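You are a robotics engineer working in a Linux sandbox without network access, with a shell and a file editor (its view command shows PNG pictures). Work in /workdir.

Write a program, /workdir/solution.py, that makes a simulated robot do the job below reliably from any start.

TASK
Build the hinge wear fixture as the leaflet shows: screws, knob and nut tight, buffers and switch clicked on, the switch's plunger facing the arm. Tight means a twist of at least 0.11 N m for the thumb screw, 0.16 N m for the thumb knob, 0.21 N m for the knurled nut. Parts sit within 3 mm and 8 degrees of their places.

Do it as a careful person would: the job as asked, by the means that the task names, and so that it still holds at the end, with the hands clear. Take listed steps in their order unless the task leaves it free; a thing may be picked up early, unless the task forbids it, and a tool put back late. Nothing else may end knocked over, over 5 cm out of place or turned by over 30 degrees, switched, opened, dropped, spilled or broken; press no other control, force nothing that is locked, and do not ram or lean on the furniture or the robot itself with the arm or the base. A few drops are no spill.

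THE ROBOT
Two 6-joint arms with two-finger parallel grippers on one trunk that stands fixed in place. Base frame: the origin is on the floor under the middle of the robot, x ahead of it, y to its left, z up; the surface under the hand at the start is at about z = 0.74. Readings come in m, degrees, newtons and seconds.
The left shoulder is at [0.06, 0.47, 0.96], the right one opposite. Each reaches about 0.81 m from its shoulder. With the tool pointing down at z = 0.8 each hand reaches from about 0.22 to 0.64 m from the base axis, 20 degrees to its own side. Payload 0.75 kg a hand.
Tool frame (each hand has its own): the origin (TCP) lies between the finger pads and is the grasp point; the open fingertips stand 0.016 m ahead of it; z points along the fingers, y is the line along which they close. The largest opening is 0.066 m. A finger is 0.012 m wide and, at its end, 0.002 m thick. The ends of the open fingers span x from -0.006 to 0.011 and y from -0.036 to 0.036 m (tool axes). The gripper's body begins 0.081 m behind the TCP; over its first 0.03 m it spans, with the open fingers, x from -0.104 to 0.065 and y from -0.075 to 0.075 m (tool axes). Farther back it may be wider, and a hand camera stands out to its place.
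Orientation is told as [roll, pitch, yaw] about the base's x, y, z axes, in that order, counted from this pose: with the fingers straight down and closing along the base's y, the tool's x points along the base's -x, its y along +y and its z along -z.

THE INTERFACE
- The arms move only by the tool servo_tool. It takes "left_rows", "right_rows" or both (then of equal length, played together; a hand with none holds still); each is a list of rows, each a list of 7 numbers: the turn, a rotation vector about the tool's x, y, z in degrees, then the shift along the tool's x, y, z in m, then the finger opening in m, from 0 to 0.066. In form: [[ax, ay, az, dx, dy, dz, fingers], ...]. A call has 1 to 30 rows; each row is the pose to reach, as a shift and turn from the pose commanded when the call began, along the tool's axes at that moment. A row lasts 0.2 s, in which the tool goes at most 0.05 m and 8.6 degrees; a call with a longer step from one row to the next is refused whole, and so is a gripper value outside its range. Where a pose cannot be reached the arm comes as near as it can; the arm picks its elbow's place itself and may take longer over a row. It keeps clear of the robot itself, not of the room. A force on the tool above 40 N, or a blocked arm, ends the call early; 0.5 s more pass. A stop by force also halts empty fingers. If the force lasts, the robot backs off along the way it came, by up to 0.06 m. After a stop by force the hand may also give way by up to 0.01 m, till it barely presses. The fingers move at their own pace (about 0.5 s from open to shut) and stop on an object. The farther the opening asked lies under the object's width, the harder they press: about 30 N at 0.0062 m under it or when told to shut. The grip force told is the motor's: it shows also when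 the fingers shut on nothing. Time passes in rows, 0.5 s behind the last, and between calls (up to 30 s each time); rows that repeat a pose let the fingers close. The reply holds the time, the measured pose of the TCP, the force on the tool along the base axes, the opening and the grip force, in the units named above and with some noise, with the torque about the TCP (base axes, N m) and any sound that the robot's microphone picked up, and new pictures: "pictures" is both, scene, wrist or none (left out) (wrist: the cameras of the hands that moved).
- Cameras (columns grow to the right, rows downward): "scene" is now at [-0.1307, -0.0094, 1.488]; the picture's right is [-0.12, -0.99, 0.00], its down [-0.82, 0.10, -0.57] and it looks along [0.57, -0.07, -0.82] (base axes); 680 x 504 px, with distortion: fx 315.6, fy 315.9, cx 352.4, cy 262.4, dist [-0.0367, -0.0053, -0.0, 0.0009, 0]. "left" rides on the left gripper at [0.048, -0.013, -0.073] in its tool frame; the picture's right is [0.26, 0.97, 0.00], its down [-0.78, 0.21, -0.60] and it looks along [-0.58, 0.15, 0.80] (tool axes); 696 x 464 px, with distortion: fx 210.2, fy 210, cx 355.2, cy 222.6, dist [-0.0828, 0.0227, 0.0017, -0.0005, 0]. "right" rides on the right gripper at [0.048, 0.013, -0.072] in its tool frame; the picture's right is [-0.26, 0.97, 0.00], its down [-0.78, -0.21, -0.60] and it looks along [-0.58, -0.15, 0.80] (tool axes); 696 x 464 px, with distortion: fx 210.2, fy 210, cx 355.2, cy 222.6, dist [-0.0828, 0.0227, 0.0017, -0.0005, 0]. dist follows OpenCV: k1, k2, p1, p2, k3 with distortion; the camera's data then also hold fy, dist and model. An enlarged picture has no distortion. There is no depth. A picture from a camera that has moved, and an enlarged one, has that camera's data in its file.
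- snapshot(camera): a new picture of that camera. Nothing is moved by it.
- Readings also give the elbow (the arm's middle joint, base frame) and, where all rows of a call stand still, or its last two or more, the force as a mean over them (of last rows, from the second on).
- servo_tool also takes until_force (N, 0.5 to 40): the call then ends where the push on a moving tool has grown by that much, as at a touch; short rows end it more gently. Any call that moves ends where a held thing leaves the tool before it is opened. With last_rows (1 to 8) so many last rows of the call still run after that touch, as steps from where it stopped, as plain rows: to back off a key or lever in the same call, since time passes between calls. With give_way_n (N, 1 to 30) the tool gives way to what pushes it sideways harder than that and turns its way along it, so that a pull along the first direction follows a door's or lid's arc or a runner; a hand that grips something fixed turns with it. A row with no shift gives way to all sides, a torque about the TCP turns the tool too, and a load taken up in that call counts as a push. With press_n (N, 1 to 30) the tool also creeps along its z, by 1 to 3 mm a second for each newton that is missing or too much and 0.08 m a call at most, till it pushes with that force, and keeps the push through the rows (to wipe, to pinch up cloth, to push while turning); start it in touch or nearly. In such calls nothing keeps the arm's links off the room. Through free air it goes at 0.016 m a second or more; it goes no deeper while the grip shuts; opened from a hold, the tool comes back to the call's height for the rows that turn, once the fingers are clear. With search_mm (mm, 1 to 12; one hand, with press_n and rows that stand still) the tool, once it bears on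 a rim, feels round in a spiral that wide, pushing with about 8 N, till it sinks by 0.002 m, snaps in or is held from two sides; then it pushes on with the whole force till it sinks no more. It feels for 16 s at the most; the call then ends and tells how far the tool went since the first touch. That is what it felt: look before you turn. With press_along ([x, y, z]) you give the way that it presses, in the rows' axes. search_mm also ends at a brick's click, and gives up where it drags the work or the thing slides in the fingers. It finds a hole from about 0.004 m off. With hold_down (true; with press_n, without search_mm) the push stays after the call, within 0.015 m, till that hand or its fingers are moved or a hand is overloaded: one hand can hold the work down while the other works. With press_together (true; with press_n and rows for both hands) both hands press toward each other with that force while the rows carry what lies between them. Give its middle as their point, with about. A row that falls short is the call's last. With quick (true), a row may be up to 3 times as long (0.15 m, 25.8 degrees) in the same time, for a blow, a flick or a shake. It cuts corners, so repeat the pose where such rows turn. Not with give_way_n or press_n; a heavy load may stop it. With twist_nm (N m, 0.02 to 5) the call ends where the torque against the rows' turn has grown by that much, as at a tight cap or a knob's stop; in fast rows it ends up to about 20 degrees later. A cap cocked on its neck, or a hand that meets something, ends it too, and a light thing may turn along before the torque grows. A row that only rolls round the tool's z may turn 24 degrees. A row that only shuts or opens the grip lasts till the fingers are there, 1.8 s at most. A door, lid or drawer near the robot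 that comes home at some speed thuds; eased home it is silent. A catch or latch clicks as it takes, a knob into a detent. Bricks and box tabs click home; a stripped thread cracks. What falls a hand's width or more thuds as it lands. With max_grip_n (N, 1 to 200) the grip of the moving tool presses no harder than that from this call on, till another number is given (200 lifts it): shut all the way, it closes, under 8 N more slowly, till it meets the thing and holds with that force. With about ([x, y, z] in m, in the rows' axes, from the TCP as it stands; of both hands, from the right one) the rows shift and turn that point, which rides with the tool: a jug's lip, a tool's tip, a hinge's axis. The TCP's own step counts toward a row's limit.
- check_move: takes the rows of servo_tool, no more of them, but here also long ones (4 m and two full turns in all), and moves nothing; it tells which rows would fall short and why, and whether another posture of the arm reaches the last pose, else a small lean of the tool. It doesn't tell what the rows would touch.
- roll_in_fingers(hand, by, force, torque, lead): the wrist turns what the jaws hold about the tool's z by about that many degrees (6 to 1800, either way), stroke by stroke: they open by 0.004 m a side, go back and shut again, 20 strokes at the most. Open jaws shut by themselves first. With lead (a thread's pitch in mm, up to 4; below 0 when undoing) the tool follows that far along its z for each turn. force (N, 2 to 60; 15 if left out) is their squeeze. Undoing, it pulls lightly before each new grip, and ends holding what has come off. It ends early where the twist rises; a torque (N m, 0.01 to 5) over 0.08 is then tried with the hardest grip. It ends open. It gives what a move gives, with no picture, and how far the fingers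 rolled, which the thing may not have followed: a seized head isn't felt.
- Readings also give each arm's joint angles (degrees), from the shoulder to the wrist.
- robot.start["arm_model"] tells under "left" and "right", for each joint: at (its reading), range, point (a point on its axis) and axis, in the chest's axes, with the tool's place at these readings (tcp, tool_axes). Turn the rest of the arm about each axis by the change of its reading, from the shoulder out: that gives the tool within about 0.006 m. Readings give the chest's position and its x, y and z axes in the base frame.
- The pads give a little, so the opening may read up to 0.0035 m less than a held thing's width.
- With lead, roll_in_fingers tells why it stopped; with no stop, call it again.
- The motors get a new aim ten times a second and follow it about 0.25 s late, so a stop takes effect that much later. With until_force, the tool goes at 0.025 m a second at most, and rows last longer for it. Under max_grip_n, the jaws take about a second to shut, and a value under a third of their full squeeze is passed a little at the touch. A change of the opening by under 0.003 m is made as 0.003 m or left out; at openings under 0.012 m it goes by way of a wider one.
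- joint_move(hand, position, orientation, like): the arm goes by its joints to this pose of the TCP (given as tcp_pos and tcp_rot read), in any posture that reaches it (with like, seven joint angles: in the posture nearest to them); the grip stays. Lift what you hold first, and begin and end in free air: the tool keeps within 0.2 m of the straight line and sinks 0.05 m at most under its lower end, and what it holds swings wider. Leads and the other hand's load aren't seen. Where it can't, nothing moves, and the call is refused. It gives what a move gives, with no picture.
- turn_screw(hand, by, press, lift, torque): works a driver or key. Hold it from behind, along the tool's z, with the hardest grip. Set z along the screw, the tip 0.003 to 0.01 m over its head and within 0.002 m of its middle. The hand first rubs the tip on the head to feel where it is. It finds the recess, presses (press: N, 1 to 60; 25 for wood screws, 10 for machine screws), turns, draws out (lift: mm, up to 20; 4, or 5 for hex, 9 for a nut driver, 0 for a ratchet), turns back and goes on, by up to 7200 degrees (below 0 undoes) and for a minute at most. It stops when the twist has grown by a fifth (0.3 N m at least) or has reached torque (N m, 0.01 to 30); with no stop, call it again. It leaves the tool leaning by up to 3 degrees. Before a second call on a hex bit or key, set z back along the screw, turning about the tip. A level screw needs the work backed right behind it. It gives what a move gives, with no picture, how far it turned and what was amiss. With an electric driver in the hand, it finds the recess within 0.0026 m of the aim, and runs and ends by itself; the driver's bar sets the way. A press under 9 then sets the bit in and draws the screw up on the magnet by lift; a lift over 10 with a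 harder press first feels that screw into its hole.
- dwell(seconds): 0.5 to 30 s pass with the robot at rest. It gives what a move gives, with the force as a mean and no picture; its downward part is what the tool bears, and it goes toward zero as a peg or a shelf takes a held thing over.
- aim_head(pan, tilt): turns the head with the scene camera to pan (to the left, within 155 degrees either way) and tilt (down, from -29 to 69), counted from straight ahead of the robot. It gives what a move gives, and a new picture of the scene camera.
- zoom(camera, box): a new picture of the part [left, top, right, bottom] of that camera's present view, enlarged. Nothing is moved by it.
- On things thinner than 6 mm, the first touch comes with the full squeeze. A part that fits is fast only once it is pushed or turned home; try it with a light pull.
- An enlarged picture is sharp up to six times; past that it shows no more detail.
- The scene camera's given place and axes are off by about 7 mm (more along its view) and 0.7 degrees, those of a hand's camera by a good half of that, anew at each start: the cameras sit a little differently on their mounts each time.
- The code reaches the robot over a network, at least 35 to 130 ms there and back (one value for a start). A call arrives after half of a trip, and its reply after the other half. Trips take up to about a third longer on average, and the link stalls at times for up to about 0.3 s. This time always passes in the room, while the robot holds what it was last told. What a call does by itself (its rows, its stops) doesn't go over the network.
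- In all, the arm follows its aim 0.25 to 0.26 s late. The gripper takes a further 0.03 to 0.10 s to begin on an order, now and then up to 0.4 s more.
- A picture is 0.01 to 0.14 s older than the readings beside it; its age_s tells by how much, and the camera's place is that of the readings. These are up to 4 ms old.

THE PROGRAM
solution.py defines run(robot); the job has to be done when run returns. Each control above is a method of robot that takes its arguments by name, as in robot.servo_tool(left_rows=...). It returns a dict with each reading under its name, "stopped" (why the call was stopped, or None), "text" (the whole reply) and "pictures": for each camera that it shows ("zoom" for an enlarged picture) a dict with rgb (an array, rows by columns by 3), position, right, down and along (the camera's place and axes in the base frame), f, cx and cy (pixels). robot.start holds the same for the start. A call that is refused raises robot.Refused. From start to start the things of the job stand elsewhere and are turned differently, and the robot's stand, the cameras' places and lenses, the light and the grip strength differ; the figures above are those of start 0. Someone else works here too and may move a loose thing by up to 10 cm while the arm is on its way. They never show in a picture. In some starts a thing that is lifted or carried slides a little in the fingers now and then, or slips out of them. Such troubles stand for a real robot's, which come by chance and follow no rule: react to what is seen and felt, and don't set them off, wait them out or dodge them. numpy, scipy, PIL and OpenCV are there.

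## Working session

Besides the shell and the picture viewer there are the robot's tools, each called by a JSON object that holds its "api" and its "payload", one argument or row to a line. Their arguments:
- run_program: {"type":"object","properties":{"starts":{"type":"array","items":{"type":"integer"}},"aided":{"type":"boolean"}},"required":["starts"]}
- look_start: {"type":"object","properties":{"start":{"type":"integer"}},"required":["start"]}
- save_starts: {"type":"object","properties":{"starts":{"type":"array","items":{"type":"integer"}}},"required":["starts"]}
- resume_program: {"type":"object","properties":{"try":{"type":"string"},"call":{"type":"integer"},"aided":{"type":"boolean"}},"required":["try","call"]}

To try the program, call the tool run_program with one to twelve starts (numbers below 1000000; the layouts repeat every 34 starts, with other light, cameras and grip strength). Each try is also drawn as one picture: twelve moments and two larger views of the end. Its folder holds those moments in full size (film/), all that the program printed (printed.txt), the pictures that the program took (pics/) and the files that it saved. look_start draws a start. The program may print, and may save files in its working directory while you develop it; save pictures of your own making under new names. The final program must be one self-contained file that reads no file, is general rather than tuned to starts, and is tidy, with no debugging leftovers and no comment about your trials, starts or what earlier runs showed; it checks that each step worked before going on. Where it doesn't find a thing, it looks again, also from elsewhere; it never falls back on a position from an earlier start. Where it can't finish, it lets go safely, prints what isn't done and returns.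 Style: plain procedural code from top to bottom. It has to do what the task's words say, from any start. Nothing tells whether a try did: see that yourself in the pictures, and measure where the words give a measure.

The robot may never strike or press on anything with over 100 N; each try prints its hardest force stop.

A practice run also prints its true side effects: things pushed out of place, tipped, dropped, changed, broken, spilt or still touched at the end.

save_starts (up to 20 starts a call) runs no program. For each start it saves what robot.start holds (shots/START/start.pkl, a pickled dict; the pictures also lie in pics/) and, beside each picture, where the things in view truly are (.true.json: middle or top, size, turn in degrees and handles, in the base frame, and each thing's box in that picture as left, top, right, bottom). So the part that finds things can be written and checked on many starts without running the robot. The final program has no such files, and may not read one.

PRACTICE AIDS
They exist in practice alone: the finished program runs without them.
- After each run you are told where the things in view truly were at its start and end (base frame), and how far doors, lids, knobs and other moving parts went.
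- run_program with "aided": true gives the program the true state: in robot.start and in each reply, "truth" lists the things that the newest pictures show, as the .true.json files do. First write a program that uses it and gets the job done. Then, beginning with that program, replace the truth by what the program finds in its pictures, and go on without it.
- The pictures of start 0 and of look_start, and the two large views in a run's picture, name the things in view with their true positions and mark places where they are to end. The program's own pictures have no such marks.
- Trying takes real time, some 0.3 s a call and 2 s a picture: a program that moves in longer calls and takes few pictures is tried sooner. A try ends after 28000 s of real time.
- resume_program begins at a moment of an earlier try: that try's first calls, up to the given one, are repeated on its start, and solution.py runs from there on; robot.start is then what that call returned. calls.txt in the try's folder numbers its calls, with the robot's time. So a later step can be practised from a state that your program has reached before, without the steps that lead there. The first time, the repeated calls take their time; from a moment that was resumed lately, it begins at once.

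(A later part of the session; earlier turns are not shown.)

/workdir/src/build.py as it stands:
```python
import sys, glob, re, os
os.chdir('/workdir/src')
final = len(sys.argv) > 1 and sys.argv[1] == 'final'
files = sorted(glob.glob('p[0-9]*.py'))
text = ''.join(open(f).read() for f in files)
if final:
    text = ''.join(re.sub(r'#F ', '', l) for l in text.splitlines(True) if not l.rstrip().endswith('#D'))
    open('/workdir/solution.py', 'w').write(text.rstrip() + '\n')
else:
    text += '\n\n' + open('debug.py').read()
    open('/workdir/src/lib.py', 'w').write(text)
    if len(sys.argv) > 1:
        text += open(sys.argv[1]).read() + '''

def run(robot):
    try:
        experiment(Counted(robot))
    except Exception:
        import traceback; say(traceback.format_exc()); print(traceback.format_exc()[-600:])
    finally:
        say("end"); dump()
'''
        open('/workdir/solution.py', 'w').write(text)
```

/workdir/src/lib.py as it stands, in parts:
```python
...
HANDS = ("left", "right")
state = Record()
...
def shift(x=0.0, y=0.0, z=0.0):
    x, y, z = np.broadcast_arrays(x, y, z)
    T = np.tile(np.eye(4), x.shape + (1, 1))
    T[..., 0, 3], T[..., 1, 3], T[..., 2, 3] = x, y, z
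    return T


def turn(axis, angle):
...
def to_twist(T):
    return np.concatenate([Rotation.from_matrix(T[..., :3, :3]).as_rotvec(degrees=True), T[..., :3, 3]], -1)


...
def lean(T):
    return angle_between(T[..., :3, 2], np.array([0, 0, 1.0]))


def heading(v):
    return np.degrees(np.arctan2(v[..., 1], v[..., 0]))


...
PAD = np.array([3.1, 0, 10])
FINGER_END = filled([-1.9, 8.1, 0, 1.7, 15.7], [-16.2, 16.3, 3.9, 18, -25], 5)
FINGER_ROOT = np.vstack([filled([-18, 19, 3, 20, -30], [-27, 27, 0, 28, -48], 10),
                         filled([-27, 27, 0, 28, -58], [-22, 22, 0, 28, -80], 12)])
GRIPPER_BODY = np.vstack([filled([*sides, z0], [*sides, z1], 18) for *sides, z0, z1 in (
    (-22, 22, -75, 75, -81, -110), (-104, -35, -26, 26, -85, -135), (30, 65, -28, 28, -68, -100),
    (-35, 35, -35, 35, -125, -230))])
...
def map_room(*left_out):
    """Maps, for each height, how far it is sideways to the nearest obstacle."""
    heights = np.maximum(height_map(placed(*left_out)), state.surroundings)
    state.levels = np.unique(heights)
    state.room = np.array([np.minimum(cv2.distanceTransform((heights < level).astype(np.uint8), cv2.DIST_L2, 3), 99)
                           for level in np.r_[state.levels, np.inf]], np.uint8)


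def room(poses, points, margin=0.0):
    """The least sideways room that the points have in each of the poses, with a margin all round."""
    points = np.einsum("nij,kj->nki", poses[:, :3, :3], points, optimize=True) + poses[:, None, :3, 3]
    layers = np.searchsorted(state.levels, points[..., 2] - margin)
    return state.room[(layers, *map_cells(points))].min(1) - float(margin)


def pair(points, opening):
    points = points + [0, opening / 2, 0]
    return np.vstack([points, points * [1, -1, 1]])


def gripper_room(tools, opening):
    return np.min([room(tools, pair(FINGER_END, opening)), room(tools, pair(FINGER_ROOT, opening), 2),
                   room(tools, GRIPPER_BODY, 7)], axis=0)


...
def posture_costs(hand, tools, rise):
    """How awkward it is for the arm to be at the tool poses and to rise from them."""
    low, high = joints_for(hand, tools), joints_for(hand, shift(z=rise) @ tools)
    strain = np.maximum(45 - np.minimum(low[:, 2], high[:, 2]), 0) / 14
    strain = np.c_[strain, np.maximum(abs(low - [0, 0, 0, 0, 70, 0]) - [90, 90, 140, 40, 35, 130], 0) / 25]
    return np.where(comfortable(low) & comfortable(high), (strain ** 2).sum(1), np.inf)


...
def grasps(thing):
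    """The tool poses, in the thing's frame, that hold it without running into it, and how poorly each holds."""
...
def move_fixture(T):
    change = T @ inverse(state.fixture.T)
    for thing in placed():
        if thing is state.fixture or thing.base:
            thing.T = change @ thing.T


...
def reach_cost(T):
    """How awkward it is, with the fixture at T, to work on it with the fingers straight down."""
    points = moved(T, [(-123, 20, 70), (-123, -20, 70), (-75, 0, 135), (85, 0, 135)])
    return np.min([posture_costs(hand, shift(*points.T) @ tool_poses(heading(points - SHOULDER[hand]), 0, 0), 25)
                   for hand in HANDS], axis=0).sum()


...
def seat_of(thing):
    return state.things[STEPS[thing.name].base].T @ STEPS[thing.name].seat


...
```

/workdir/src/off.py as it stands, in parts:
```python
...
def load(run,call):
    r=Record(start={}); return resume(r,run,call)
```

```bash
cd /workdir/src; cat p9_job.py debug.py x9.py x10.py off.py
```

```text
# ---------------------------------------------------------------- bringing the fixture within reach

def footprint(T):
    return map_pixels(moved(T, box(-155, 155, -75, 75, 0, 0)))


def lane(goal, margin):
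    """The part of the map that the fixture sweeps on its way to the goal."""
    area = paint(np.ones(MAP_SIZE[::-1], np.uint8), np.vstack([footprint(state.fixture.T), footprint(goal)]), 0)
    return cv2.distanceTransform(area, cv2.DIST_L2, 3) <= margin


def reach_cost(T):
    """How awkward it is, with the fixture at T, to work on it with the fingers straight down."""
    points = moved(T, [(-123, 20, 70), (-123, -20, 70), (-75, 0, 135), (85, 0, 135)])
    return np.min([posture_costs(hand, shift(*points.T) @ tool_poses(heading(points - SHOULDER[hand]), 0, 0), 25)
                   for hand in HANDS], axis=0).sum()


def working_place():
    """The place for the fixture that is best to reach and disturbs least."""
    start, options = state.fixture.T, []
    square = turn("z", 90 * np.sign(heading(start[:3, 0])))
    for goal in shift(*grid(range(400, 521, 10), range(-100, 101, 10))) @ square:
        cost = reach_cost(goal) + abs(goal[0, 3] - start[0, 3]) / 60 + abs(goal[1, 3] - start[1, 3]) / 25
        if np.isfinite(cost) and state.spare[map_cells(moved(goal, box(-155, 155, -75, 75, 0, 0)))].min() > 5:
            options.append((cost, goal))
    for _, goal in sorted(options, key=lambda option: option[0]):
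        rack = state.things["rack"]
        if rack.T is None or not lane(goal, 10)[map_cells(moved(rack.T, rack.cloud))].any():
            return goal
    raise Trouble("there is no place for the fixture within reach")


def leaning_tools(points, openings, rise):
    """Tool poses of all leans that put the pads' middle on the points, and what they cost each hand."""
    k, bearing, tilt, spin = grid(range(len(points)), range(-90, 91, 15), range(0, 61, 10), (0, 180))
    tools = shift(*np.array(points)[k].T) @ tool_poses(bearing, tilt, spin) @ shift(*-PAD)
    return tools, tool_costs(tools, openings, rise)


def pull_fixture(goal):
    """Draws the fixture to the goal, with one hand hooked behind the block and the other one on a post."""
    fixture = state.fixture
    near = -np.sign(fixture.T[0, 1])
    hook, grip = HANDS if near < 0 else HANDS[::-1]
    spots = {hook: [(-122, -near * y, 27) for y in range(36, 60, 2)], grip: [(128.1, near * 50, 44)]}
    tools, ways = {}, {}
    for hand in (grip, hook):
        arm = state.arms[hand]
        map_room()
        ways[hand] = (moved(goal, spots[hand][0]) - moved(fixture.T, spots[hand][0])) * [1, 1, 0]
        choices, costs = leaning_tools(moved(fixture.T, spots[hand]), 1 if hand == hook else 32, 50)
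        costs = costs + posture_costs(hand, shift(*ways[hand]) @ choices, 50)
        costs += (choices @ np.r_[PAD, 1])[:, 0] / 4 if hand == hook else 30 * (1 - abs(choices[:, 0, 1]))
        costs[1 - HANDS.index(hand)] = np.inf
        hold = inverse(fixture.T) @ cheapest(choices, costs)[1]
        arm.opening = 0 if hand == hook else 34
        go_to(hand, joints_for(hand, shift(z=50) @ fixture.T @ hold))
        sight_base(hand, fixture, moved(fixture.T, spots[hand][0]))
        tools[hand] = fixture.T @ hold
        slide(hand, shift(z=10) @ tools[hand])
        settle(hand, tools[hand], 1.5)
        say("pull", hand, 180 - lean(tools[hand]), heading(tools[hand][:3, 2]), to_twist(hold)[3:], miss(hand, tools[hand]), ways[hand]) #D
    set_opening(grip, 0)
    slack = np.argmax(gripper_room(shift(-np.arange(40)) @ tools[hook], 1) < 1)
    tools[hook] = shift(-slack) @ tools[hook]
    slide(hook, tools[hook], 0.1)
    forces = {hand: np.array([-10.0, 0, -3 * (hand == hook)]) for hand in HANDS}
    ends = np.linspace(0, 1, int(max(length(way) for way in ways.values()) / 15) + 3)
    for share, end in zip(ends, np.r_[ends[1:], 1]):
        commands = {}
        for hand, way in ways.items():
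            goals = joints_for(hand, shift(*np.outer(way, np.linspace(share, end, 5))) @ tools[hand])
            commands[hand] = [command + bend(hand, q, forces[hand]) for command, q in zip(aimed(goals[0], goals), goals)][1:]
        send(commands)
        for hand, way in ways.items():
            lag = miss(hand, shift(*way * end) @ tools[hand])
            forces[hand] = np.clip(forces[hand] - 0.6 * (lag - np.clip(lag, -3, 3)), (-26, -5, -10), (0, 5, 0))
            say("pulled", hand, slack, lag, forces[hand], state.reply[hand + "_force"]) #D
    for hand in HANDS:
        relax(hand)
    move_fixture(goal)
    set_opening(grip, 34)
    slide(hook, shift(10, 0, 5) @ true_tool(hook))
    for hand in HANDS:
        lift(hand)


def bring_within_reach():
    """Clears the way and draws the fixture nearer, till the fingers can work on it from straight above."""
    for _ in range(4):
        goal = working_place()
        say("goal", to_twist(goal), reach_cost(goal), "now", to_twist(state.fixture.T), reach_cost(state.fixture.T)) #D
        if reach_cost(state.fixture.T) < reach_cost(goal) + 2:
            return
        state.spare[lane(goal, 15)] = 0
        swept = lane(goal, 12)
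        for thing in sorted(placed(), key=lambda thing: -thing.height):
            if thing.width and not thing.base and swept[map_cells(moved(thing.T, thing.cloud))].any():
                fetch(thing, goal @ on_fixture(thing), 60, aside=True)
        checkpoint("cleared") #D
        pull_fixture(goal)
        survey()
        checkpoint("pulled") #D
    raise Trouble("the fixture does not come within reach")


# ------------------------------------------------------------------------------------- assembly

def step(base, seat, depth, stop=0, twist=0, clicks=False):
    """Where a part sits on its base, and how far it slides on.

    At the stop above its seat, a thread takes it, to be tightened to the twist in N m, or a catch that clicks.
    """
    return Record(base=base, seat=shift(*seat), depth=depth, stop=stop, twist=twist, clicks=clicks)


STEPS = {"bracket": step("fixture", (-75, 0, 40), 3),
         "first screw": step("bracket", (-48, 20, -7), 12, 5.5, 0.11),
         "second screw": step("bracket", (-48, -20, -7), 12, 5.5, 0.11),
         "thrust washer": step("bracket", (0, 0, 5), 80),
         "bearing": step("bracket", (0, 0, 9), 76),
         "door arm": step("bracket", (0, 0, 23.5), 61.5),
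         "bush": step("bracket", (0, 0, 24), 61),
         "sleeve": step("bracket", (0, 0, 43), 42),
         "top washer": step("bracket", (0, 0, 63), 22),
         "knob": step("bracket", (0, 0, 67), 18, 8, 0.16),
         "black disc": step("door arm", (160, 0, 10), 55),
         "silver disc": step("door arm", (160, 0, 22), 43),
         "gold disc": step("door arm", (160, 0, 34), 31),
         "nut": step("door arm", (160, 0, 46), 19, 9, 0.21),
         "switch": step("fixture", (20, 52, 48.6), 6.3, 2, clicks=True),
         "first buffer": step("fixture", (128.1, 50, 55.2), 11.8, 5, clicks=True),
         "second buffer": step("fixture", (128.1, -50, 55.2), 11.8, 5, clicks=True)}


def on_fixture(thing):
    """The part's pose in the fixture's frame when all is built."""
    if thing is state.fixture:
        return np.eye(4)
    return on_fixture(state.things[STEPS[thing.name].base]) @ STEPS[thing.name].seat


def seat_of(thing):
    return state.things[STEPS[thing.name].base].T @ STEPS[thing.name].seat


def slide_on(hand, tool, depth, stop):
    """Lowers the held part from its entry to stop above its seat; tells how high above the seat it comes to rest.

    Where it catches, it is lifted a little and tried with another aim.
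    """
    aim = shift(z=-depth - 3) @ settle(hand, shift(z=depth + 3) @ tool, 0.7)
    height, catches = depth + 3, 0
    while True:
        height = max(height - 8, stop - 4)
        slide(hand, shift(z=height) @ aim, 0.1)
        off = miss(hand, tool)
        say("  down", round(height, 1), off, state.reply[hand + "_force"]) #D
        if off[2] < stop + 2.5 and height < stop:
            return off[2]
        if off[2] > height + 4:
            catches += 1
            if catches > 6:
                return off[2]
            search = 0.25 * (catches - 1) * np.array([np.cos(2.4 * catches), np.sin(2.4 * catches)])
            aim, height = shift(*search - 0.6 * np.clip(off[:2], -2, 2)) @ aim, off[2] + 3
            slide(hand, shift(z=height + 1) @ aim, 0.15)


def put_on(thing):
    """Fetches the part and slides it onto its seat, as far as it goes without turning or force."""
    task = STEPS[thing.name]
    base = state.things[task.base]
    move = fetch(thing, shift(z=max(task.stop, 3)) @ seat_of(thing), task.depth + 20 - task.stop)
    hand = move.hand
    checkpoint("fetched " + thing.name) #D
    for attempt in range(4):
        map_room()
        target = moved(seat_of(thing), [0, 0, task.depth])
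        tool = holding_pose(hand, seat_of(thing), move.put)
        lookout = viewing_pose(hand, shift(z=task.depth) @ tool, target)
        if not attempt:
            bring_over(hand, shift(z=12) @ lookout)
        slide(hand, lookout)
        check_hold(hand)
        sight_base(hand, base, target)
        tool = holding_pose(hand, seat_of(thing), move.put)
        slide(hand, shift(z=task.depth + 11) @ tool)
        state.clicked = False
        height = slide_on(hand, tool, task.depth, task.stop)
        if height < task.stop + (13 if thing.name == "bush" else 2.5):
            break
        slide(hand, shift(z=task.depth + 14) @ tool)
    else:
        raise Trouble(f"the {thing.name} does not go on")
    relax(hand)
    checkpoint("on " + thing.name) #D
    let_go(hand)
    thing.base, thing.T = base, shift(z=height * (height > 2.5)) @ seat_of(thing)
    thing.fast = state.clicked
    check_seat(hand, thing, height * (height > 2.5))


def ease_in(bush):
    """Stirs the door arm round the pin till the bush drops into its hole."""
    door_arm = state.things["door arm"]
    map_room(door_arm)
    tools = door_arm.T @ grasps(door_arm)[0]
    hand, tool = cheapest(tools, tool_costs(tools, opening_for(door_arm, 12), 60))
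    state.arms[hand].opening = opening_for(door_arm, 16)
    bring_over(hand, shift(z=60) @ tool)
    slide(hand, shift(z=15) @ tool)
    settle(hand, tool, 1.4)
    relax(hand)
    set_opening(hand, 0)
    tool, angles = true_tool(hand), np.arange(1, 49) * np.pi / 6
    radii = np.minimum(angles / 4, 2 * (angles[-1] - angles))
    travel(hand, joints_for(hand, shift(radii * np.cos(angles), radii * np.sin(angles), 1) @ tool))
    relax(hand)
    set_opening(hand, opening_for(door_arm, 12))
    lift(hand)
    bush.T = seat_of(bush)
    check_seat(hand, bush, 0)


def check_seat(hand, thing, height):
    """Sees that the part sits on its seat, or at most by the height above it."""
    set_opening(hand, FULL_OPENING)
    seat = seat_of(thing)
    view = hand_view(hand, moved(thing.T, thing.cloud), 14)
    view.blockers += in_the_way(thing)
    errors = freedom(moved(seat, thing.grips[0] * [0, 0, 1]), 1, (0.7, 0.7, 3))
    found = best_fit([fit(view, thing.shape, shift(z=z) @ seat, errors, 0, (8, 6, 4, 3, 2, 1.5, 1))
                      for z in range(0, int(height) + 13, 3)])
    show("check " + thing.name, view, found) #D
    off = to_twist(inverse(seat) @ found.T)
    say("check", thing.name, off) #D
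    if found.support < 0.4 or length(off[3:5]) > 3 or off[5] > height + 3 or length(off[:2]) > 8:
        say("CHECK FAILED") #D
    if thing.name == "door arm":
        thing.T = seat_of(thing) @ turn("z", off[2])


def tighten(thing):
    """Screws the part down stroke by stroke, and then slowly up to its twist."""
    task = STEPS[thing.name]
    map_room(thing)
    opening, spins = opening_for(thing, 7), np.arange(-150, 151, 5)
    tools = seat_of(thing) @ shift(z=thing.height - 4) @ turn("z", np.arange(360)) @ TOOL_DOWN @ shift(-1, 0, -PAD[2])
    hand = cheapest(tools, tool_costs(tools, opening, task.depth + 15))[0]
    arm, angles = state.arms[hand], joints_for(hand, tools)[:, 5]
    tools = tools[abs(angles - spins[:, None]).argmin(1)]
    blocked = np.flatnonzero(np.r_[True, gripper_room(tools, opening) < 3, True])
    k = np.diff(blocked).argmax()
    tool, first, last = tools[blocked[k]], spins[blocked[k]], spins[blocked[k + 1] - 2]
    say("tighten", hand, first, last) #D
    arm.opening = FULL_OPENING
    bring_over(hand, shift(z=task.stop + 35) @ tool)
    tool = shift(*spot(hand, thing, 2)[:2, 3]) @ tool
    arm.opening = opening + 6
    slide(hand, shift(z=task.stop + 20) @ tool, 0.1)

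    def grip_anew():
        rest = arm.command * [1, 1, 1, 1, 1, 0]
        back = [rest + [0, 0, 0, 0, 0, angle] for angle in np.linspace(arm.q[5], first, int(abs(arm.q[5] - first) / 23) + 2)]
        send({hand: back[:1] * 2 + back + back[-1:]}, [arm.opening] + [opening] * (len(back) + 2))
        say("   at", miss(hand, tool)) #D
        if length(miss(hand, tool)) > 2.3:
            slide(hand, shift(z=7) @ tool, 0.2)
            settle(hand, tool, 0.8)
            relax(hand)
        set_opening(hand, 0)
        if abs(arm.gap - thing.width + 1.5) > 3.5:
            raise Trouble(f"the fingers miss the {thing.name}")

    def roll(angle, **options):
        rows = [arm.command + [0, 0, 0, 0, 0, a] for a in np.linspace(0, angle, int(angle / 9) + 2)[1:]]
        reply = send({hand: rows + rows[-1:]}, **options)
        return np.inf if reply["stopped"] else (arm.command - arm.q - friction(arm.q))[5] / JOINT_GIVE[5]

    def snug():
        """Turns on in small steps till the twist is well over what is asked; tells the most that was felt."""
        grip_anew()
        twists = [0]
        while max(twists) < 1.4 * task.twist and len(twists) < 12 and arm.command[5] + 4 < last:
            twists.append(roll(4))
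        say("snug", np.array(twists), round(arm.gap, 1), state.reply[hand + "_wrist_torque"]) #D
        return max(twists)

    turned, felt = 0, []
    while sum(twist > 1.4 * task.twist for twist in felt) < 2 and sum(twist > 1.1 * task.twist for twist in felt) < 4:
        if turned > 360 * (task.depth + 5):
            raise Trouble(f"the {thing.name} turns without getting tight")
        if felt and felt[-1] > 0.8 * task.twist:
            felt.append(snug())
        else:
            grip_anew()
            felt = [min(roll(last - first, twist_nm=task.twist), task.twist)]
            say("stroke", turned, round(felt[0], 3), round(arm.gap, 1), state.reply[hand + "_wrist_torque"]) #D
        turned += last - first
    set_opening(hand, opening)
    thing.T = seat_of(thing)
    lift(hand)
    check_seat(hand, thing, 0)


def press_home(thing):
    """Presses on the part with shut fingers, harder and harder, till it clicks."""
    top = moved(thing.T, [0, 0, thing.height + 6])
    map_room(thing)
    hand, tool = cheapest(*leaning_tools([top], 1, 35))
    arm = state.arms[hand]
    arm.opening = FULL_OPENING
    bring_over(hand, shift(z=30) @ tool)
    tool = shift(*spot(hand, thing, 2)[:2, 3]) @ tool
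    set_opening(hand, 0)
    settle(hand, shift(z=5) @ tool, 0.7)
    slide(hand, shift(z=-2) @ tool, 0.05)
    state.clicked = False
    for force in range(4, 33, 4):
        goal = joints_for(hand, shift(z=miss(hand, tool)[2]) @ tool)
        load = bend(hand, goal, [0, 0, -force])
        rows = spaced(hand, [goal - droop(goal) + load + np.clip(load / 0.3, -1, 1) * friction(goal)], 0.1)
        send({hand: rows + rows[-1:]})
        say("press", force, miss(hand, tool), state.reply[hand + "_force"], state.clicked) #D
        if state.clicked:
            break
    thing.T = seat_of(thing)
    lift(hand)
    check_seat(hand, thing, 0)
    if not state.clicked:
        raise Trouble(f"the {thing.name} does not click")


def mount(thing):
    task = STEPS[thing.name]
    if not thing.base:
        put_on(thing)
        checkpoint("put " + thing.name) #D
    if task.twist:
        tighten(thing)
    elif task.clicks and not thing.fast:
        press_home(thing)
    elif thing.name == "bush" and (inverse(seat_of(thing)) @ thing.T)[2, 3] > 1:
        ease_in(thing)


def prepare():
    """Finds the fixture, learns the errors of the arms and of the head's camera from it, and finds the parts."""
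    view = scene_view()
    read_table(view, True)
    calibrate()
    fixture = state.fixture
    found = fit(make_view(view.rgb, view.T, view.f, view.centre), fixture.shape, fixture.T,
                freedom(view.T[:3, 3], 0.7, 7), 30, WIDE[5:])
    say("scene", found.support, to_twist(fixture.T @ inverse(found.T))) #D
    if found.support > 0.6:
        state.scene_error = fixture.T @ inverse(found.T) @ state.scene_error
    survey()
import pickle, time, sys
from PIL import Image
np.set_printoptions(precision=2, suppress=True, linewidth=220)
LOG = []
TEXT = []
VIEWS = {}
T0 = time.time()
state.shown = 0
def say(*a):
    TEXT.append(f"[{getattr(state,'calls',0)}|{time.time()-T0:.0f}s] " + " ".join(str(x) for x in a))
def log(kind, *a):
    if kind == "send":
        r = a[2]
        LOG.append((kind, a[0], a[1], {k: v for k, v in r.items() if k not in ("pictures", "text")}))
        if r["stopped"]: say("STOPPED", r["stopped"])
        for l in r["text"].split("\n"):
            if not l.startswith(("time", "left_", "right_", "left joints", "right joints", "chest", "head pan")): say("TEXT", l[:200])
def drawn(view, *founds):
    im = view.rgb.copy()
    for found in founds:
        if found is not None and found.count:
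            for u, w in zip(project(view, found.edges.points), found.weights):
                cv2.circle(im, tuple(int(a) for a in u * 16), 14, (0, 255, 0) if w > 0.5 else (255, 0, 0), -1, cv2.LINE_AA, 4)
    return im
def show(name, view, *founds):
    im = drawn(view, *founds)
    text = f"{getattr(state,'calls',0)} {name} " + " ".join(f"{f.support:.2f}/{f.count}" for f in founds if f is not None)
    cv2.putText(im, text, (4, 20), 0, 0.7, (255, 0, 255), 2)
    state.shown += 1
    VIEWS[state.shown] = cv2.imencode(".jpg", im[..., ::-1], [1, 85])[1]
    say("view", state.shown, text)
    LOG.append(("view", name, state.calls, view.T, view.f, view.centre, [f and f.T for f in founds], {h: (a.q, a.gap) for h, a in state.arms.items()}))
class Counted:
    def __init__(self, robot):
        self.robot, self.start, self.Refused = robot, robot.start, robot.Refused
        state.calls = getattr(state, "calls", 0)
    def __getattr__(self, name):
        def call(**k):
            r = getattr(self.robot, name)(**k)
            state.calls += 1
            if "truth" in r and r["truth"]: state.truth = r["truth"]
            return r
        return call
def checkpoint(name):
    keep = {k: v for k, v in vars(state).items() if k not in ("robot", "reply", "raw", "room", "report", "truth")}
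    keep["surroundings"] = cv2.imencode(".png", np.uint16(state.surroundings))[1]; keep["spare"] = cv2.imencode(".png", np.uint8(np.minimum(state.spare, 99)))[1]
    keep["arms"] = {h: Record(**{**vars(a), "lens": Record(rgb=np.zeros(a.lens.rgb.shape[:2] + (0,)), f=a.lens.f, centre=a.lens.centre, T=a.lens.T)}) for h, a in state.arms.items()}
    pickle.dump(keep, open(f"ck_{state.calls}.pkl", "wb"))
    say("checkpoint", name, state.calls)
    if name.startswith("mounted") and getattr(state, "truth", None): say("truth", [(t["name"][:12], [round(1000 * z - 740) for z in t["foot_top_z"]], round(1000 * t["centre"][2] - 740), t["tilt"]) for t in state.truth if t["foot_top_z"][0] > 0.77])
    dump()
def restore(robot, path):
    vars(state).update(pickle.load(open(path, "rb")))
    state.robot = robot
    state.surroundings = np.float32(cv2.imdecode(state.surroundings, -1)); state.spare = np.float32(cv2.imdecode(state.spare, -1))
    if "left_tcp_pos" in robot.start: take_readings(robot.start)
def dump():
    pickle.dump(VIEWS, open("views.pkl", "wb"))
    pickle.dump(LOG, open("log.pkl", "wb")); open("say.txt", "w").write("\n".join(TEXT) + "\n")
def truth_pose(name, k=0):
    t = [t for t in state.truth if t["name"] == name][k]
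    return shift(t["centre"][0] * 1000, t["centre"][1] * 1000, t["foot_top_z"][0] * 1000 - 740) @ turn("z", t["yaw"])


NAMES = {"hinge fixture": "fixture", "pin bracket": "bracket", "thrust bearing": "bearing", "flanged bush": "bush", "spacer sleeve": "sleeve",
         "black load disc": "black disc", "silver load disc": "silver disc", "gold load disc": "gold disc", "thumb knob": "knob", "knurled nut": "nut", "count switch": "switch"}
def truth_things(truth):
    out = {}
    for t in truth:
        name = NAMES.get(t["name"], t["name"])
        if name == "thumb screw": name = "second screw" if "first screw" in out else "first screw"
        if name not in state.things: continue
        th = state.things[name]
        T = shift(t["centre"][0] * 1000, t["centre"][1] * 1000, t["centre"][2] * 1000 - 740) @ turn("z", t["yaw"]) @ turn("y", t["tilt"]) @ shift(*-th.middle)
        if t["tilt"] == 0: T[2, 3] = t["foot_top_z"][0] * 1000 - 740
        out[name] = T
    return out
def scene_look(name, point, half=120):
    p = state.robot.snapshot(camera="scene")["pictures"]["scene"] if not hasattr(state, "scene") else None
    if p: state.scene = make_view(p["rgb"], told_pose(p), p["f"], (p["cx"], p["cy"]))
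    c = project(state.scene, np.array(point, float)); r = half * pixels_per_mm(state.scene, point)
    show(name, zoomed("scene", [c[0] - r, c[1] - r * .74, c[0] + r, c[1] + r * .74]))
def tell(r):
    say("  ->", r["stopped"], "|", " / ".join(l for l in r["text"].split("\n") if not any(k in l for k in ("_tcp", "angles", "elbow", "chest", "head pan")) and not l.startswith(state.quiet))[:700])
    return r
state.quiet = "right"
def resume(robot, run, call):
    import glob
    restore(robot, glob.glob(f"/workdir/runs/{run}_*/ck_{call}.pkl")[0]); state.shown = 0
    fresh = make_things()
    for n, t in state.things.items():
        for k, v in vars(fresh[n]).items():
            if k not in ("T", "base", "guesses", "fast"): setattr(t, k, v)
    return state.things
def show_table(v):
    im = v.rgb.copy()
    for t in placed():
        M = inverse(v.T) @ t.T
        for u in project(v, moved(t.T, outline(t.shape, inverse(M)[:3, 3], 3 / v.f)[0])): cv2.circle(im, tuple(int(a) for a in u * 16), 10, (255, 0, 0) if t.name != 'sleeve' else (0, 255, 255), -1, cv2.LINE_AA, 4)
    state.shown += 1
    VIEWS[state.shown] = cv2.imencode(".jpg", im[..., ::-1], [1, 88])[1]
    R = dict(state.report)
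    say("view", state.shown, "table; missing", [t.name for t in state.things.values() if t.T is None], "weak", [(t.name, R[t.name][0, 0].round(2)) for t in placed() if not t.base and t.name in R and len(R[t.name]) and R[t.name][0, 0] < 1.3], "odd", [(t.name, round(float(lean(t.T))), round(float(t.T[2, 3]))) for t in placed() if not t.base and (abs(lean(t.T) - 90 * (not t.stands)) > 5)])
def experiment(robot):
    start_up(robot)
    prepare()
    checkpoint("prepared")
    bring_within_reach()
    for name in list(STEPS):
        mount(state.things[name]); checkpoint("mounted " + name)
def experiment(robot):
    th = resume(robot, "029", 774)
    for name in list(STEPS)[9:]:
        mount(state.things[name]); checkpoint("mounted " + name)
from lib import *
def load(run,call):
    r=Record(start={}); return resume(r,run,call)
```

View /workdir/runs/030_start0/film.png

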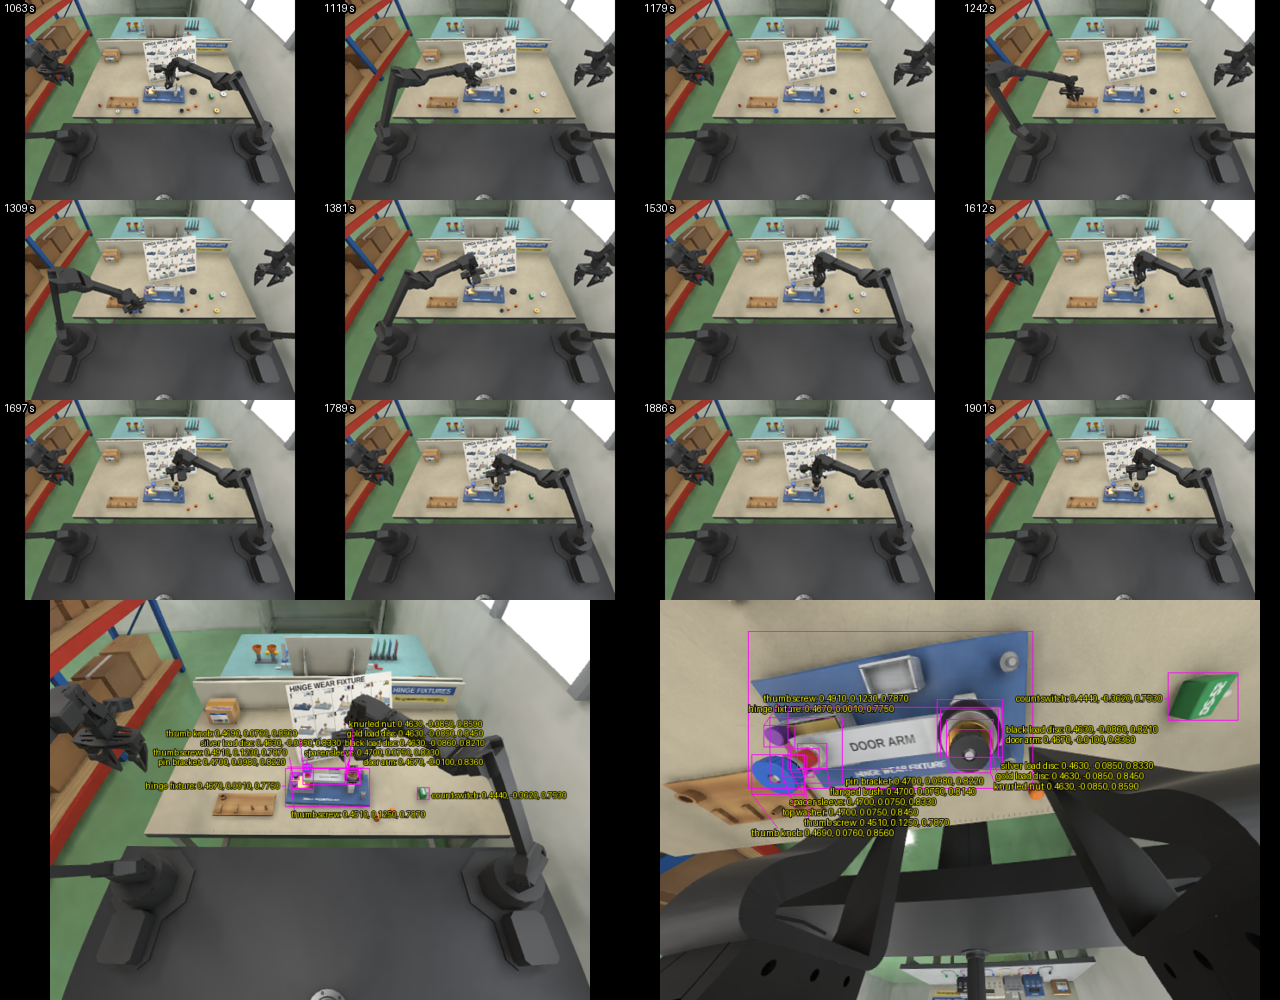

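```bash
cd /workdir; grep -n "snug\|stroke\|STOPPED\|check nut\|CHECK" runs/030_start0/say.txt | cut -c1-200
```

```text
9:[790|326s] stroke 0 0.039 30.0 [0.13, 0.2, 0.06]
11:[794|360s] stroke 300 0.013 30.0 [0.01, 0.21, 0.02]
13:[798|391s] stroke 600 0.036 30.0 [-0.12, 0.1, 0.04]
15:[802|422s] stroke 900 0.049 30.0 [-0.02, 0.11, 0.06]
17:[806|456s] stroke 1200 0.081 30.0 [-0.32, -0.16, 0.07]
23:[819|499s] stroke 1500 0.001 30.0 [-0.02, 0.11, 0.01]
25:[823|534s] stroke 1800 0.007 30.0 [-0.21, -0.1, 0.02]
27:[826|550s] STOPPED stopped in row 10 (left hand): the torque grew by the amount asked; the commanded pose is now the measured one
29:[827|552s] stroke 2100 0.16 30.0 [0.38, 0.32, -0.03]
32:[833|564s] snug [0.   0.26] 31.0 [0.17, 0.2, 0.32]
34:[836|573s] snug [0.   0.28] 31.0 [-0.02, -0.06, 0.34]
154:[966|775s] view 30 966 check nut 0.87/324
155:[966|775s] check nut [-0.45  0.43 -0.03  0.42  0.58  8.24]
164:[981|846s] stroke 0 -0.003 26.6 [-0.27, 0.28, 0.01]
169:[992|915s] stroke 300 0.025 26.6 [-0.08, 0.04, 0.06]
171:[996|980s] stroke 600 0.043 26.4 [-0.19, 0.23, 0.02]
177:[1009|1049s] stroke 900 0.02 26.2 [-0.19, 0.17, 0.05]
182:[1020|1110s] stroke 1200 0.03 26.2 [-0.25, 0.22, 0.04]
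187:[1031|1174s] stroke 1500 0.038 26.2 [-0.05, 0.08, 0.06]
194:[1046|1240s] stroke 1800 -0.006 26.2 [-0.27, 0.18, 0.02]
200:[1058|1277s] STOPPED stopped in row 14 (right hand): the torque grew by the amount asked; the commanded pose is now the measured one
202:[1059|1282s] stroke 2100 0.21 26.2 [0.22, 0.07, 0.01]
204:[1062|1299s] snug [0.   0.32] 26.9 [-0.33, 0.25, 0.32]
206:[1065|1315s] snug [0.   0.33] 26.6 [-0.27, 0.28, 0.33]
207:[1069|1322s] view 32 1069 check nut 0.95/280
208:[1069|1322s] check nut [ 1.04 -0.26  0.05  0.43 -0.3   0.86]
```

```bash
cd /workdir/src; python build.py x10.py; cat > t.py <<'E'
from off import *
th=load('030',1069)
sw=th['switch']; print(to_twist(sw.T), to_twist(state.fixture.T))
seat=shift(z=3)@seat_of(sw)
map_room(sw)
choices,fl=grasps(sw)
print(len(choices))
for c,f in zip(choices,fl):
    t=(seat@c)[None]; p=(sw.T@c)[None]
    print(np.round(180-lean(t)[0]), np.round(heading(t[0,:3,2])), 'room', room(t,pair(FINGER_END,46)), room(t,pair(FINGER_ROOT,46),2), room(t,GRIPPER_BODY,7), [posture_costs(h,t,25) for h in HANDS], '| pick', gripper_room(p,50), [posture_costs(h,p,45) for h in HANDS])
E
python t.py
```

```text
[  -0.     -0.      4.71  449.66 -353.7     0.  ] [  0.12   0.23 -92.   471.8    4.16  -0.03]
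48
165.0 179.0 room [0.] [-2.] [-7.] [array([inf]), array([inf])] | pick [-7.] [array([inf]), array([inf])]
165.0 -3.0 room [0.] [-2.] [-7.] [array([inf]), array([inf])] | pick [-7.] [array([inf]), array([inf])]
150.0 178.0 room [0.] [-2.] [-7.] [array([inf]), array([inf])] | pick [-7.] [array([inf]), array([inf])]
150.0 -2.0 room [0.] [-2.] [-7.] [array([inf]), array([inf])] | pick [-7.] [array([inf]), array([inf])]
135.0 178.0 room [0.] [-2.] [-7.] [array([inf]), array([inf])] | pick [-7.] [array([inf]), array([inf])]
135.0 -2.0 room [0.] [-2.] [-7.] [array([inf]), array([inf])] | pick [-7.] [array([inf]), array([inf])]
120.0 178.0 room [0.] [-2.] [-7.] [array([inf]), array([inf])] | pick [-7.] [array([inf]), array([inf])]
120.0 -2.0 room [0.] [-2.] [-7.] [array([inf]), array([inf])] | pick [-7.] [array([inf]), array([inf])]
105.0 178.0 room [0.] [8.] [-7.] [array([inf]), array([inf])] | pick [-7.] [array([inf]), array([inf])]
105.0 -2.0 room [0.] [-2.] [-7.] [array([inf]), array([inf])] | pick [-7.] [array([inf]), array([2.49])]
90.0 178.0 room [7.] [9.] [-7.] [array([inf]), array([inf])] | pick [-7.] [array([inf]), array([0.8])]
90.0 -2.0 room [0.] [-2.] [-7.] [array([inf]), array([inf])] | pick [-7.] [array([inf]), array([1.73])]
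75.0 178.0 room [27.] [6.] [-7.] [array([inf]), array([inf])] | pick [-7.] [array([inf]), array([0.29])]
75.0 -2.0 room [0.] [-2.] [-7.] [array([4.42]), array([5.05])] | pick [-7.] [array([inf]), array([1.23])]
60.0 178.0 room [26.] [9.] [-7.] [array([inf]), array([inf])] | pick [-7.] [array([inf]), array([0.08])]
60.0 -2.0 room [0.] [-2.] [-3.] [array([1.55]), array([2.19])] | pick [-7.] [array([inf]), array([0.79])]
45.0 178.0 room [26.] [17.] [-7.] [array([inf]), array([inf])] | pick [27.] [array([inf]), array([0.])]
45.0 -2.0 room [2.] [-2.] [-1.] [array([0.05]), array([0.24])] | pick [92.] [array([inf]), array([0.33])]
30.0 178.0 room [26.] [31.] [-7.] [array([inf]), array([inf])] | pick [65.] [array([inf]), array([0.])]
30.0 -2.0 room [7.] [-2.] [5.] [array([inf]), array([0.])] | pick [92.] [array([inf]), array([0.])]
15.0 177.0 room [27.] [35.] [-7.] [array([inf]), array([inf])] | pick [92.] [array([inf]), array([0.])]
15.0 -1.0 room [16.] [-1.] [59.] [array([inf]), array([inf])] | pick [92.] [array([inf]), array([0.])]
0.0 106.0 room [26.] [16.] [-5.] [array([inf]), array([inf])] | pick [92.] [array([inf]), array([0.])]
0.0 106.0 room [23.] [11.] [37.] [array([inf]), array([inf])] | pick [92.] [array([inf]), array([0.])]
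15.0 -1.0 room [20.] [4.] [22.] [array([inf]), array([inf])] | pick [92.] [array([inf]), array([0.])]
15.0 177.0 room [26.] [29.] [11.] [array([inf]), array([inf])] | pick [92.] [array([inf]), array([0.])]
30.0 -2.0 room [12.] [-2.] [19.] [array([inf]), array([0.])] | pick [92.] [array([inf]), array([0.])]
30.0 178.0 room [26.] [36.] [-7.] [array([inf]), array([inf])] | pick [92.] [array([inf]), array([0.])]
45.0 -2.0 room [4.] [-2.] [-5.] [array([0.03]), array([0.22])] | pick [92.] [array([inf]), array([0.67])]
45.0 178.0 room [26.] [22.] [-7.] [array([inf]), array([inf])] | pick [37.] [array([inf]), array([0.11])]
60.0 -2.0 room [1.] [-2.] [0.] [array([1.48]), array([2.13])] | pick [-7.] [array([inf]), array([1.71])]
60.0 178.0 room [26.] [12.] [-7.] [array([inf]), array([inf])] | pick [-7.] [array([inf]), array([0.32])]
75.0 -2.0 room [0.] [-2.] [1.] [array([4.37]), array([5.01])] | pick [-7.] [array([inf]), array([2.63])]
75.0 178.0 room [27.] [8.] [-7.] [array([inf]), array([inf])] | pick [-7.] [array([inf]), array([0.59])]
90.0 -2.0 room [0.] [-2.] [-7.] [array([inf]), array([inf])] | pick [-7.] [array([inf]), array([inf])]
90.0 178.0 room [28.] [10.] [-7.] [array([inf]), array([inf])] | pick [-7.] [array([inf]), array([1.06])]
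105.0 -2.0 room [0.] [-2.] [-7.] [array([inf]), array([inf])] | pick [-7.] [array([inf]), array([inf])]
105.0 178.0 room [0.] [6.] [-7.] [array([inf]), array([inf])] | pick [-7.] [array([inf]), array([inf])]
120.0 -2.0 room [0.] [-2.] [-7.] [array([inf]), array([inf])] | pick [-7.] [array([inf]), array([inf])]
120.0 178.0 room [0.] [9.] [-7.] [array([inf]), array([inf])] | pick [-7.] [array([inf]), array([inf])]
135.0 -2.0 room [0.] [-2.] [-7.] [array([inf]), array([inf])] | pick [-7.] [array([inf]), array([inf])]
135.0 178.0 room [0.] [-2.] [-7.] [array([inf]), array([inf])] | pick [-7.] [array([inf]), array([inf])]
150.0 -2.0 room [0.] [-2.] [-7.] [array([inf]), array([inf])] | pick [-7.] [array([inf]), array([inf])]
150.0 178.0 room [0.] [-2.] [-7.] [array([inf]), array([inf])] | pick [-7.] [array([inf]), array([inf])]
165.0 -3.0 room [0.] [-2.] [-7.] [array([inf]), array([inf])] | pick [-7.] [array([inf]), array([inf])]
165.0 179.0 room [0.] [-2.] [-7.] [array([inf]), array([inf])] | pick [-7.] [array([inf]), array([inf])]
180.0 -74.0 room [0.] [-2.] [-7.] [array([inf]), array([inf])] | pick [-7.] [array([inf]), array([inf])]
180.0 -74.0 room [0.] [-2.] [-7.] [array([inf]), array([inf])] | pick [-7.] [array([inf]), array([inf])]
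```

```bash
cd /workdir/src; cat > t.py <<'E'
from off import *
th=load('030',1069)
sw=th['switch']
F0=state.fixture.T.copy()
for fx,fy in ((472,4),(460,0),(450,0),(450,-20),(440,-20),(430,0),(410,0)):
    move_fixture(shift(fx,fy)@turn('z',-90))
    seat=shift(z=3)@seat_of(sw)
    map_room(sw)
    out=[]
    for slant in range(-35,36,5):
      for spin in (90,270):
        t=(seat@shift(0,2,19)@turn('z',spin)@turn('y',180-slant)@shift(*-PAD))[None]
        c=[posture_costs(h,t,25)[0] for h in HANDS]
        if np.isfinite(min(c)): out.append(f"{slant}/{spin}:{HANDS[np.argmin(c)][0]}{min(c):.1f} r{gripper_room(t,46)[0]:.0f}")
    print(fx,fy,round(reach_cost(state.fixture.T),1),' | '.join(out))
E
python t.py; grep -h "goal" ../runs/02*/say.txt | head; grep -il "side effect\|out of place" ../runs/*/printed.txt | head
```

```text
472 4 0.1 -35/270:r0.0 r-2 | -30/270:r0.0 r-2 | -25/270:r0.3 r-2 | 25/90:r0.6 r-2 | 30/90:r0.0 r-2 | 35/90:r0.0 r-2
460 0 0.0 -35/270:r0.0 r-2 | -30/270:r0.0 r-2 | -25/270:r0.0 r-2 | -20/270:r0.3 r-2 | 20/90:r0.7 r1 | 25/90:r0.0 r-2 | 30/90:r0.0 r-2 | 35/90:r0.0 r-2
450 0 0.0 -35/270:r0.0 r-2 | -30/270:r0.0 r-2 | -25/270:r0.0 r-2 | -20/270:r0.0 r-2 | -15/270:r0.9 r1 | 15/90:r1.6 r5 | 20/90:r0.2 r1 | 25/90:r0.0 r-2 | 30/90:r0.0 r-2 | 35/90:r0.0 r-2
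450 -20 0.2 -35/270:r0.0 r-2 | -30/270:r0.0 r-2 | -25/270:r0.0 r-2 | -20/270:r0.0 r-2 | -15/270:r0.0 r1 | -10/270:r0.6 r4 | 10/90:r1.1 r9 | 15/90:r0.1 r5 | 20/90:r0.0 r1 | 25/90:r0.0 r-2 | 30/90:r0.0 r-2 | 35/90:r0.0 r-2
440 -20 0.0 -35/270:r0.0 r-2 | -30/270:r0.0 r-2 | -25/270:r0.0 r-2 | -20/270:r0.0 r-2 | -15/270:r0.0 r1 | -10/270:r0.2 r4 | -5/270:r1.6 r7 | 10/90:r0.3 r9 | 15/90:r0.0 r5 | 20/90:r0.0 r1 | 25/90:r0.0 r-2 | 30/90:r0.0 r-2 | 35/90:r0.0 r-2
430 0 0.0 -35/270:l0.0 r-2 | -30/270:r0.0 r-2 | -25/270:r0.0 r-2 | -20/270:r0.0 r-2 | -15/270:r0.0 r1 | -10/270:r0.8 r4 | 10/90:r1.4 r9 | 15/90:r0.1 r5 | 20/90:r0.0 r1 | 25/90:r0.0 r-2 | 30/90:r0.0 r-2 | 35/90:r0.0 r-2
410 0 0.0 -35/270:l0.0 r-2 | -30/270:l0.0 r-2 | -25/270:r0.0 r-2 | -20/270:r0.0 r-2 | -15/270:r0.0 r1 | -10/270:r0.0 r4 | -5/270:r0.7 r7 | 5/90:r1.2 r14 | 10/90:r0.1 r9 | 15/90:r0.0 r5 | 20/90:r0.0 r1 | 25/90:r0.0 r-2 | 30/90:l0.0 r-2 | 35/90:l0.0 r-2
[69|114s] goal [  0.   0. -90. 470.   0.   0.] 0.16195349604689552 now [  0.     0.   -89.82 510.06   2.36   0.  ] inf
    pull_fixture(goal)
[121|75s] goal [  0.   0. -90. 470.   0.   0.] 0.16195349604689552 now [ -0.    -0.   -92.23 472.57   3.04   0.  ] 0.2606235999165183
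```

```bash
cd /workdir/src; cat sv1.py; cat sv0.py | head -40; ls ../shots; ls ../dev | head -50
```

```text
from sv0 import *
def sketchim(v):
    im=v.rgb.copy()
    for t in placed():
        try:
            e=edge_profiles(v,t.shape,t.T,2)
        except Exception: e=None
        vv=make_view(v.rgb[:8,:8],v.T,v.f,v.centre); M=inverse(v.T)@t.T
        for u in project(v,moved(t.T,outline(t.shape,inverse(M)[:3,3],3/v.f)[0])): cv2.circle(im,tuple(int(a) for a in u*16),10,(255,0,0) if t.name!='sleeve' else (0,255,255),-1,cv2.LINE_AA,4)
    im[cv2.morphologyEx(np.uint8(state.surroundings>0),cv2.MORPH_GRADIENT,np.ones((3,3)))>0]=(255,0,255)
    im[(state.spare>0)&(state.spare<3)]=(0,255,255)
    return im
if __name__=='__main__':
  for n in [int(a) for a in sys.argv[1:]] or N:
    state.things=make_things(); state.fixture=state.things['fixture']; state.report=[]
    v=make_view(*pickle.load(open(f'/workdir/dev/top{n}.pkl','rb'))); t0=time.time(); read_table(v,True); tt=truth_things(truth(n)); R=dict(state.report)
    Image.fromarray(sketchim(v)).save(f'/tmp/sv{n}.png')
    off=np.median([centre(state.things[k])-moved(T,state.things[k].middle) for k,T in tt.items() if state.things[k].T is not None],0)
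    print(n,'time',round(time.time()-t0),'offset',off,'missing',[t.name for t in state.things.values() if t.T is None])
    for k,t in state.things.items():
        if t.T is None: continue
        Ts=[T for kk,T in tt.items() if kk.split()[-1]==k.split()[-1]=='screw' or kk==k]
        if not Ts:
            if R[k][0,0]<1.2 or lean(t.T)>1: print('    ',k,centre(t),lean(t.T).round(),R[k][:2].round(2).tolist())
            continue
        T=min(Ts,key=lambda T:length(moved(T,t.middle)-centre(t))); d=centre(t)-moved(T,t.middle)-off
        tl=lean(T); tl=min(tl,180-tl) if t.even else tl
        if length(d[:2])>12 or abs(d[2])>3 or abs(lean(t.T)-tl)>5 or R[k][0,0]<1.2 or (not t.round and differences(t,t.T,T)>4): print('    ',k,d,'lean',lean(t.T).round(),tl.round(),R[k][:2].round(2).tolist(),[round(float(lean(g))) for g in t.guesses])
from lib import *
from replay import *
N=[0,1,2,3,4,5,7,8,12,13,17,18]
def pano(n):
    tiles=[loadpic(f) for f in sorted(glob.glob(f'../runs/008_start{n}/pics/*zoom.png'))]
    eye=told_pose(tiles[0])[:3,3]
    T=shift(*eye)@turn('z',-90)@turn('x',180)
    return make_view(np.array(Image.open(f'/tmp/pano{n}.png')),T,eye[2],map_pixels(eye))
def truth(n): return pickle.load(open(f'../runs/008_start{n}/log.pkl','rb'))[2][2]['truth']
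def relative(view):
    c=np.log(view.soft+8)@np.array([[1/3,1,-.5],[1/3,-1,-.5],[1/3,0,1]],np.float32)
    small=c[::4,::4]; ground=np.median(small[40:130,40:340],(0,1))
    for tol in (2.5,1.5,1):
        w=(length((small-ground)/[.14,.025,.04],axis=2)<tol).astype(np.float32)[...,None]
        num=sum(cv2.GaussianBlur(np.dstack([small*w,w]),(0,0),s)*k for s,k in ((8,1),(40,.05)))
        ground=num[...,:3]/(num[...,3:]+1e-9)
    return c-cv2.resize(ground,MAP_SIZE)
if __name__=='__main__':
    state.things=make_things(); out={}; ims=[]
    for n in N:
        v=pano(n); c=relative(v)
        ims.append(np.clip(128+c*[150,400,300],0,255).astype(np.uint8))
        tt=truth_things(truth(n))
        for name,T in tt.items():
            t=state.things[name]
            if 'screw' in name or lean(T)>5: continue
            f=fit(v,t.shape,T,freedom(T[:3,3],(.1,.1,2),(10,10,.1)),16)
            m=np.zeros(MAP_SIZE[::-1],np.uint8); paint(m,project(v,moved(f.T,t.shape[0].points)),1)
            m=cv2.erode(m,np.ones((3,3)))
            out.setdefault(name,[]).append(np.r_[n,f.support,np.percentile(c[m>0],[25,50,75],axis=0).T.ravel()])
    for k,x in out.items():
        x=np.array(x); x=x[x[:,1]>.6]; print(k,len(x),'sup',x[:,1].min().round(2)); print('   ',x[:,2:].min(0),'\n   ',x[:,2:].max(0))
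    Image.fromarray(cv2.resize(np.vstack([np.hstack([ims[a],ims[b]]) for a,b in ((1,8),(9,10))]),None,fx=.62,fy=.62,interpolation=cv2.INTER_AREA)).save('/tmp/m.png')
0
1
10
11
12
13
14
15
16
17
18
19
2
3
4
5
6
7
8
9
ba.py
cal0.pkl
e1.py
e2.py
g1.py
g2.py
g3.py
g4.py
g5.py
g6.py
g7.py
kin.py
s1.py
s2.py
top0.pkl
top1.pkl
top12.pkl
top13.pkl
top17.pkl
top18.pkl
top2.pkl
top3.pkl
top4.pkl
top5.pkl
top7.pkl
top8.pkl
util.py
vis0.py
x0.py
xk.py
```

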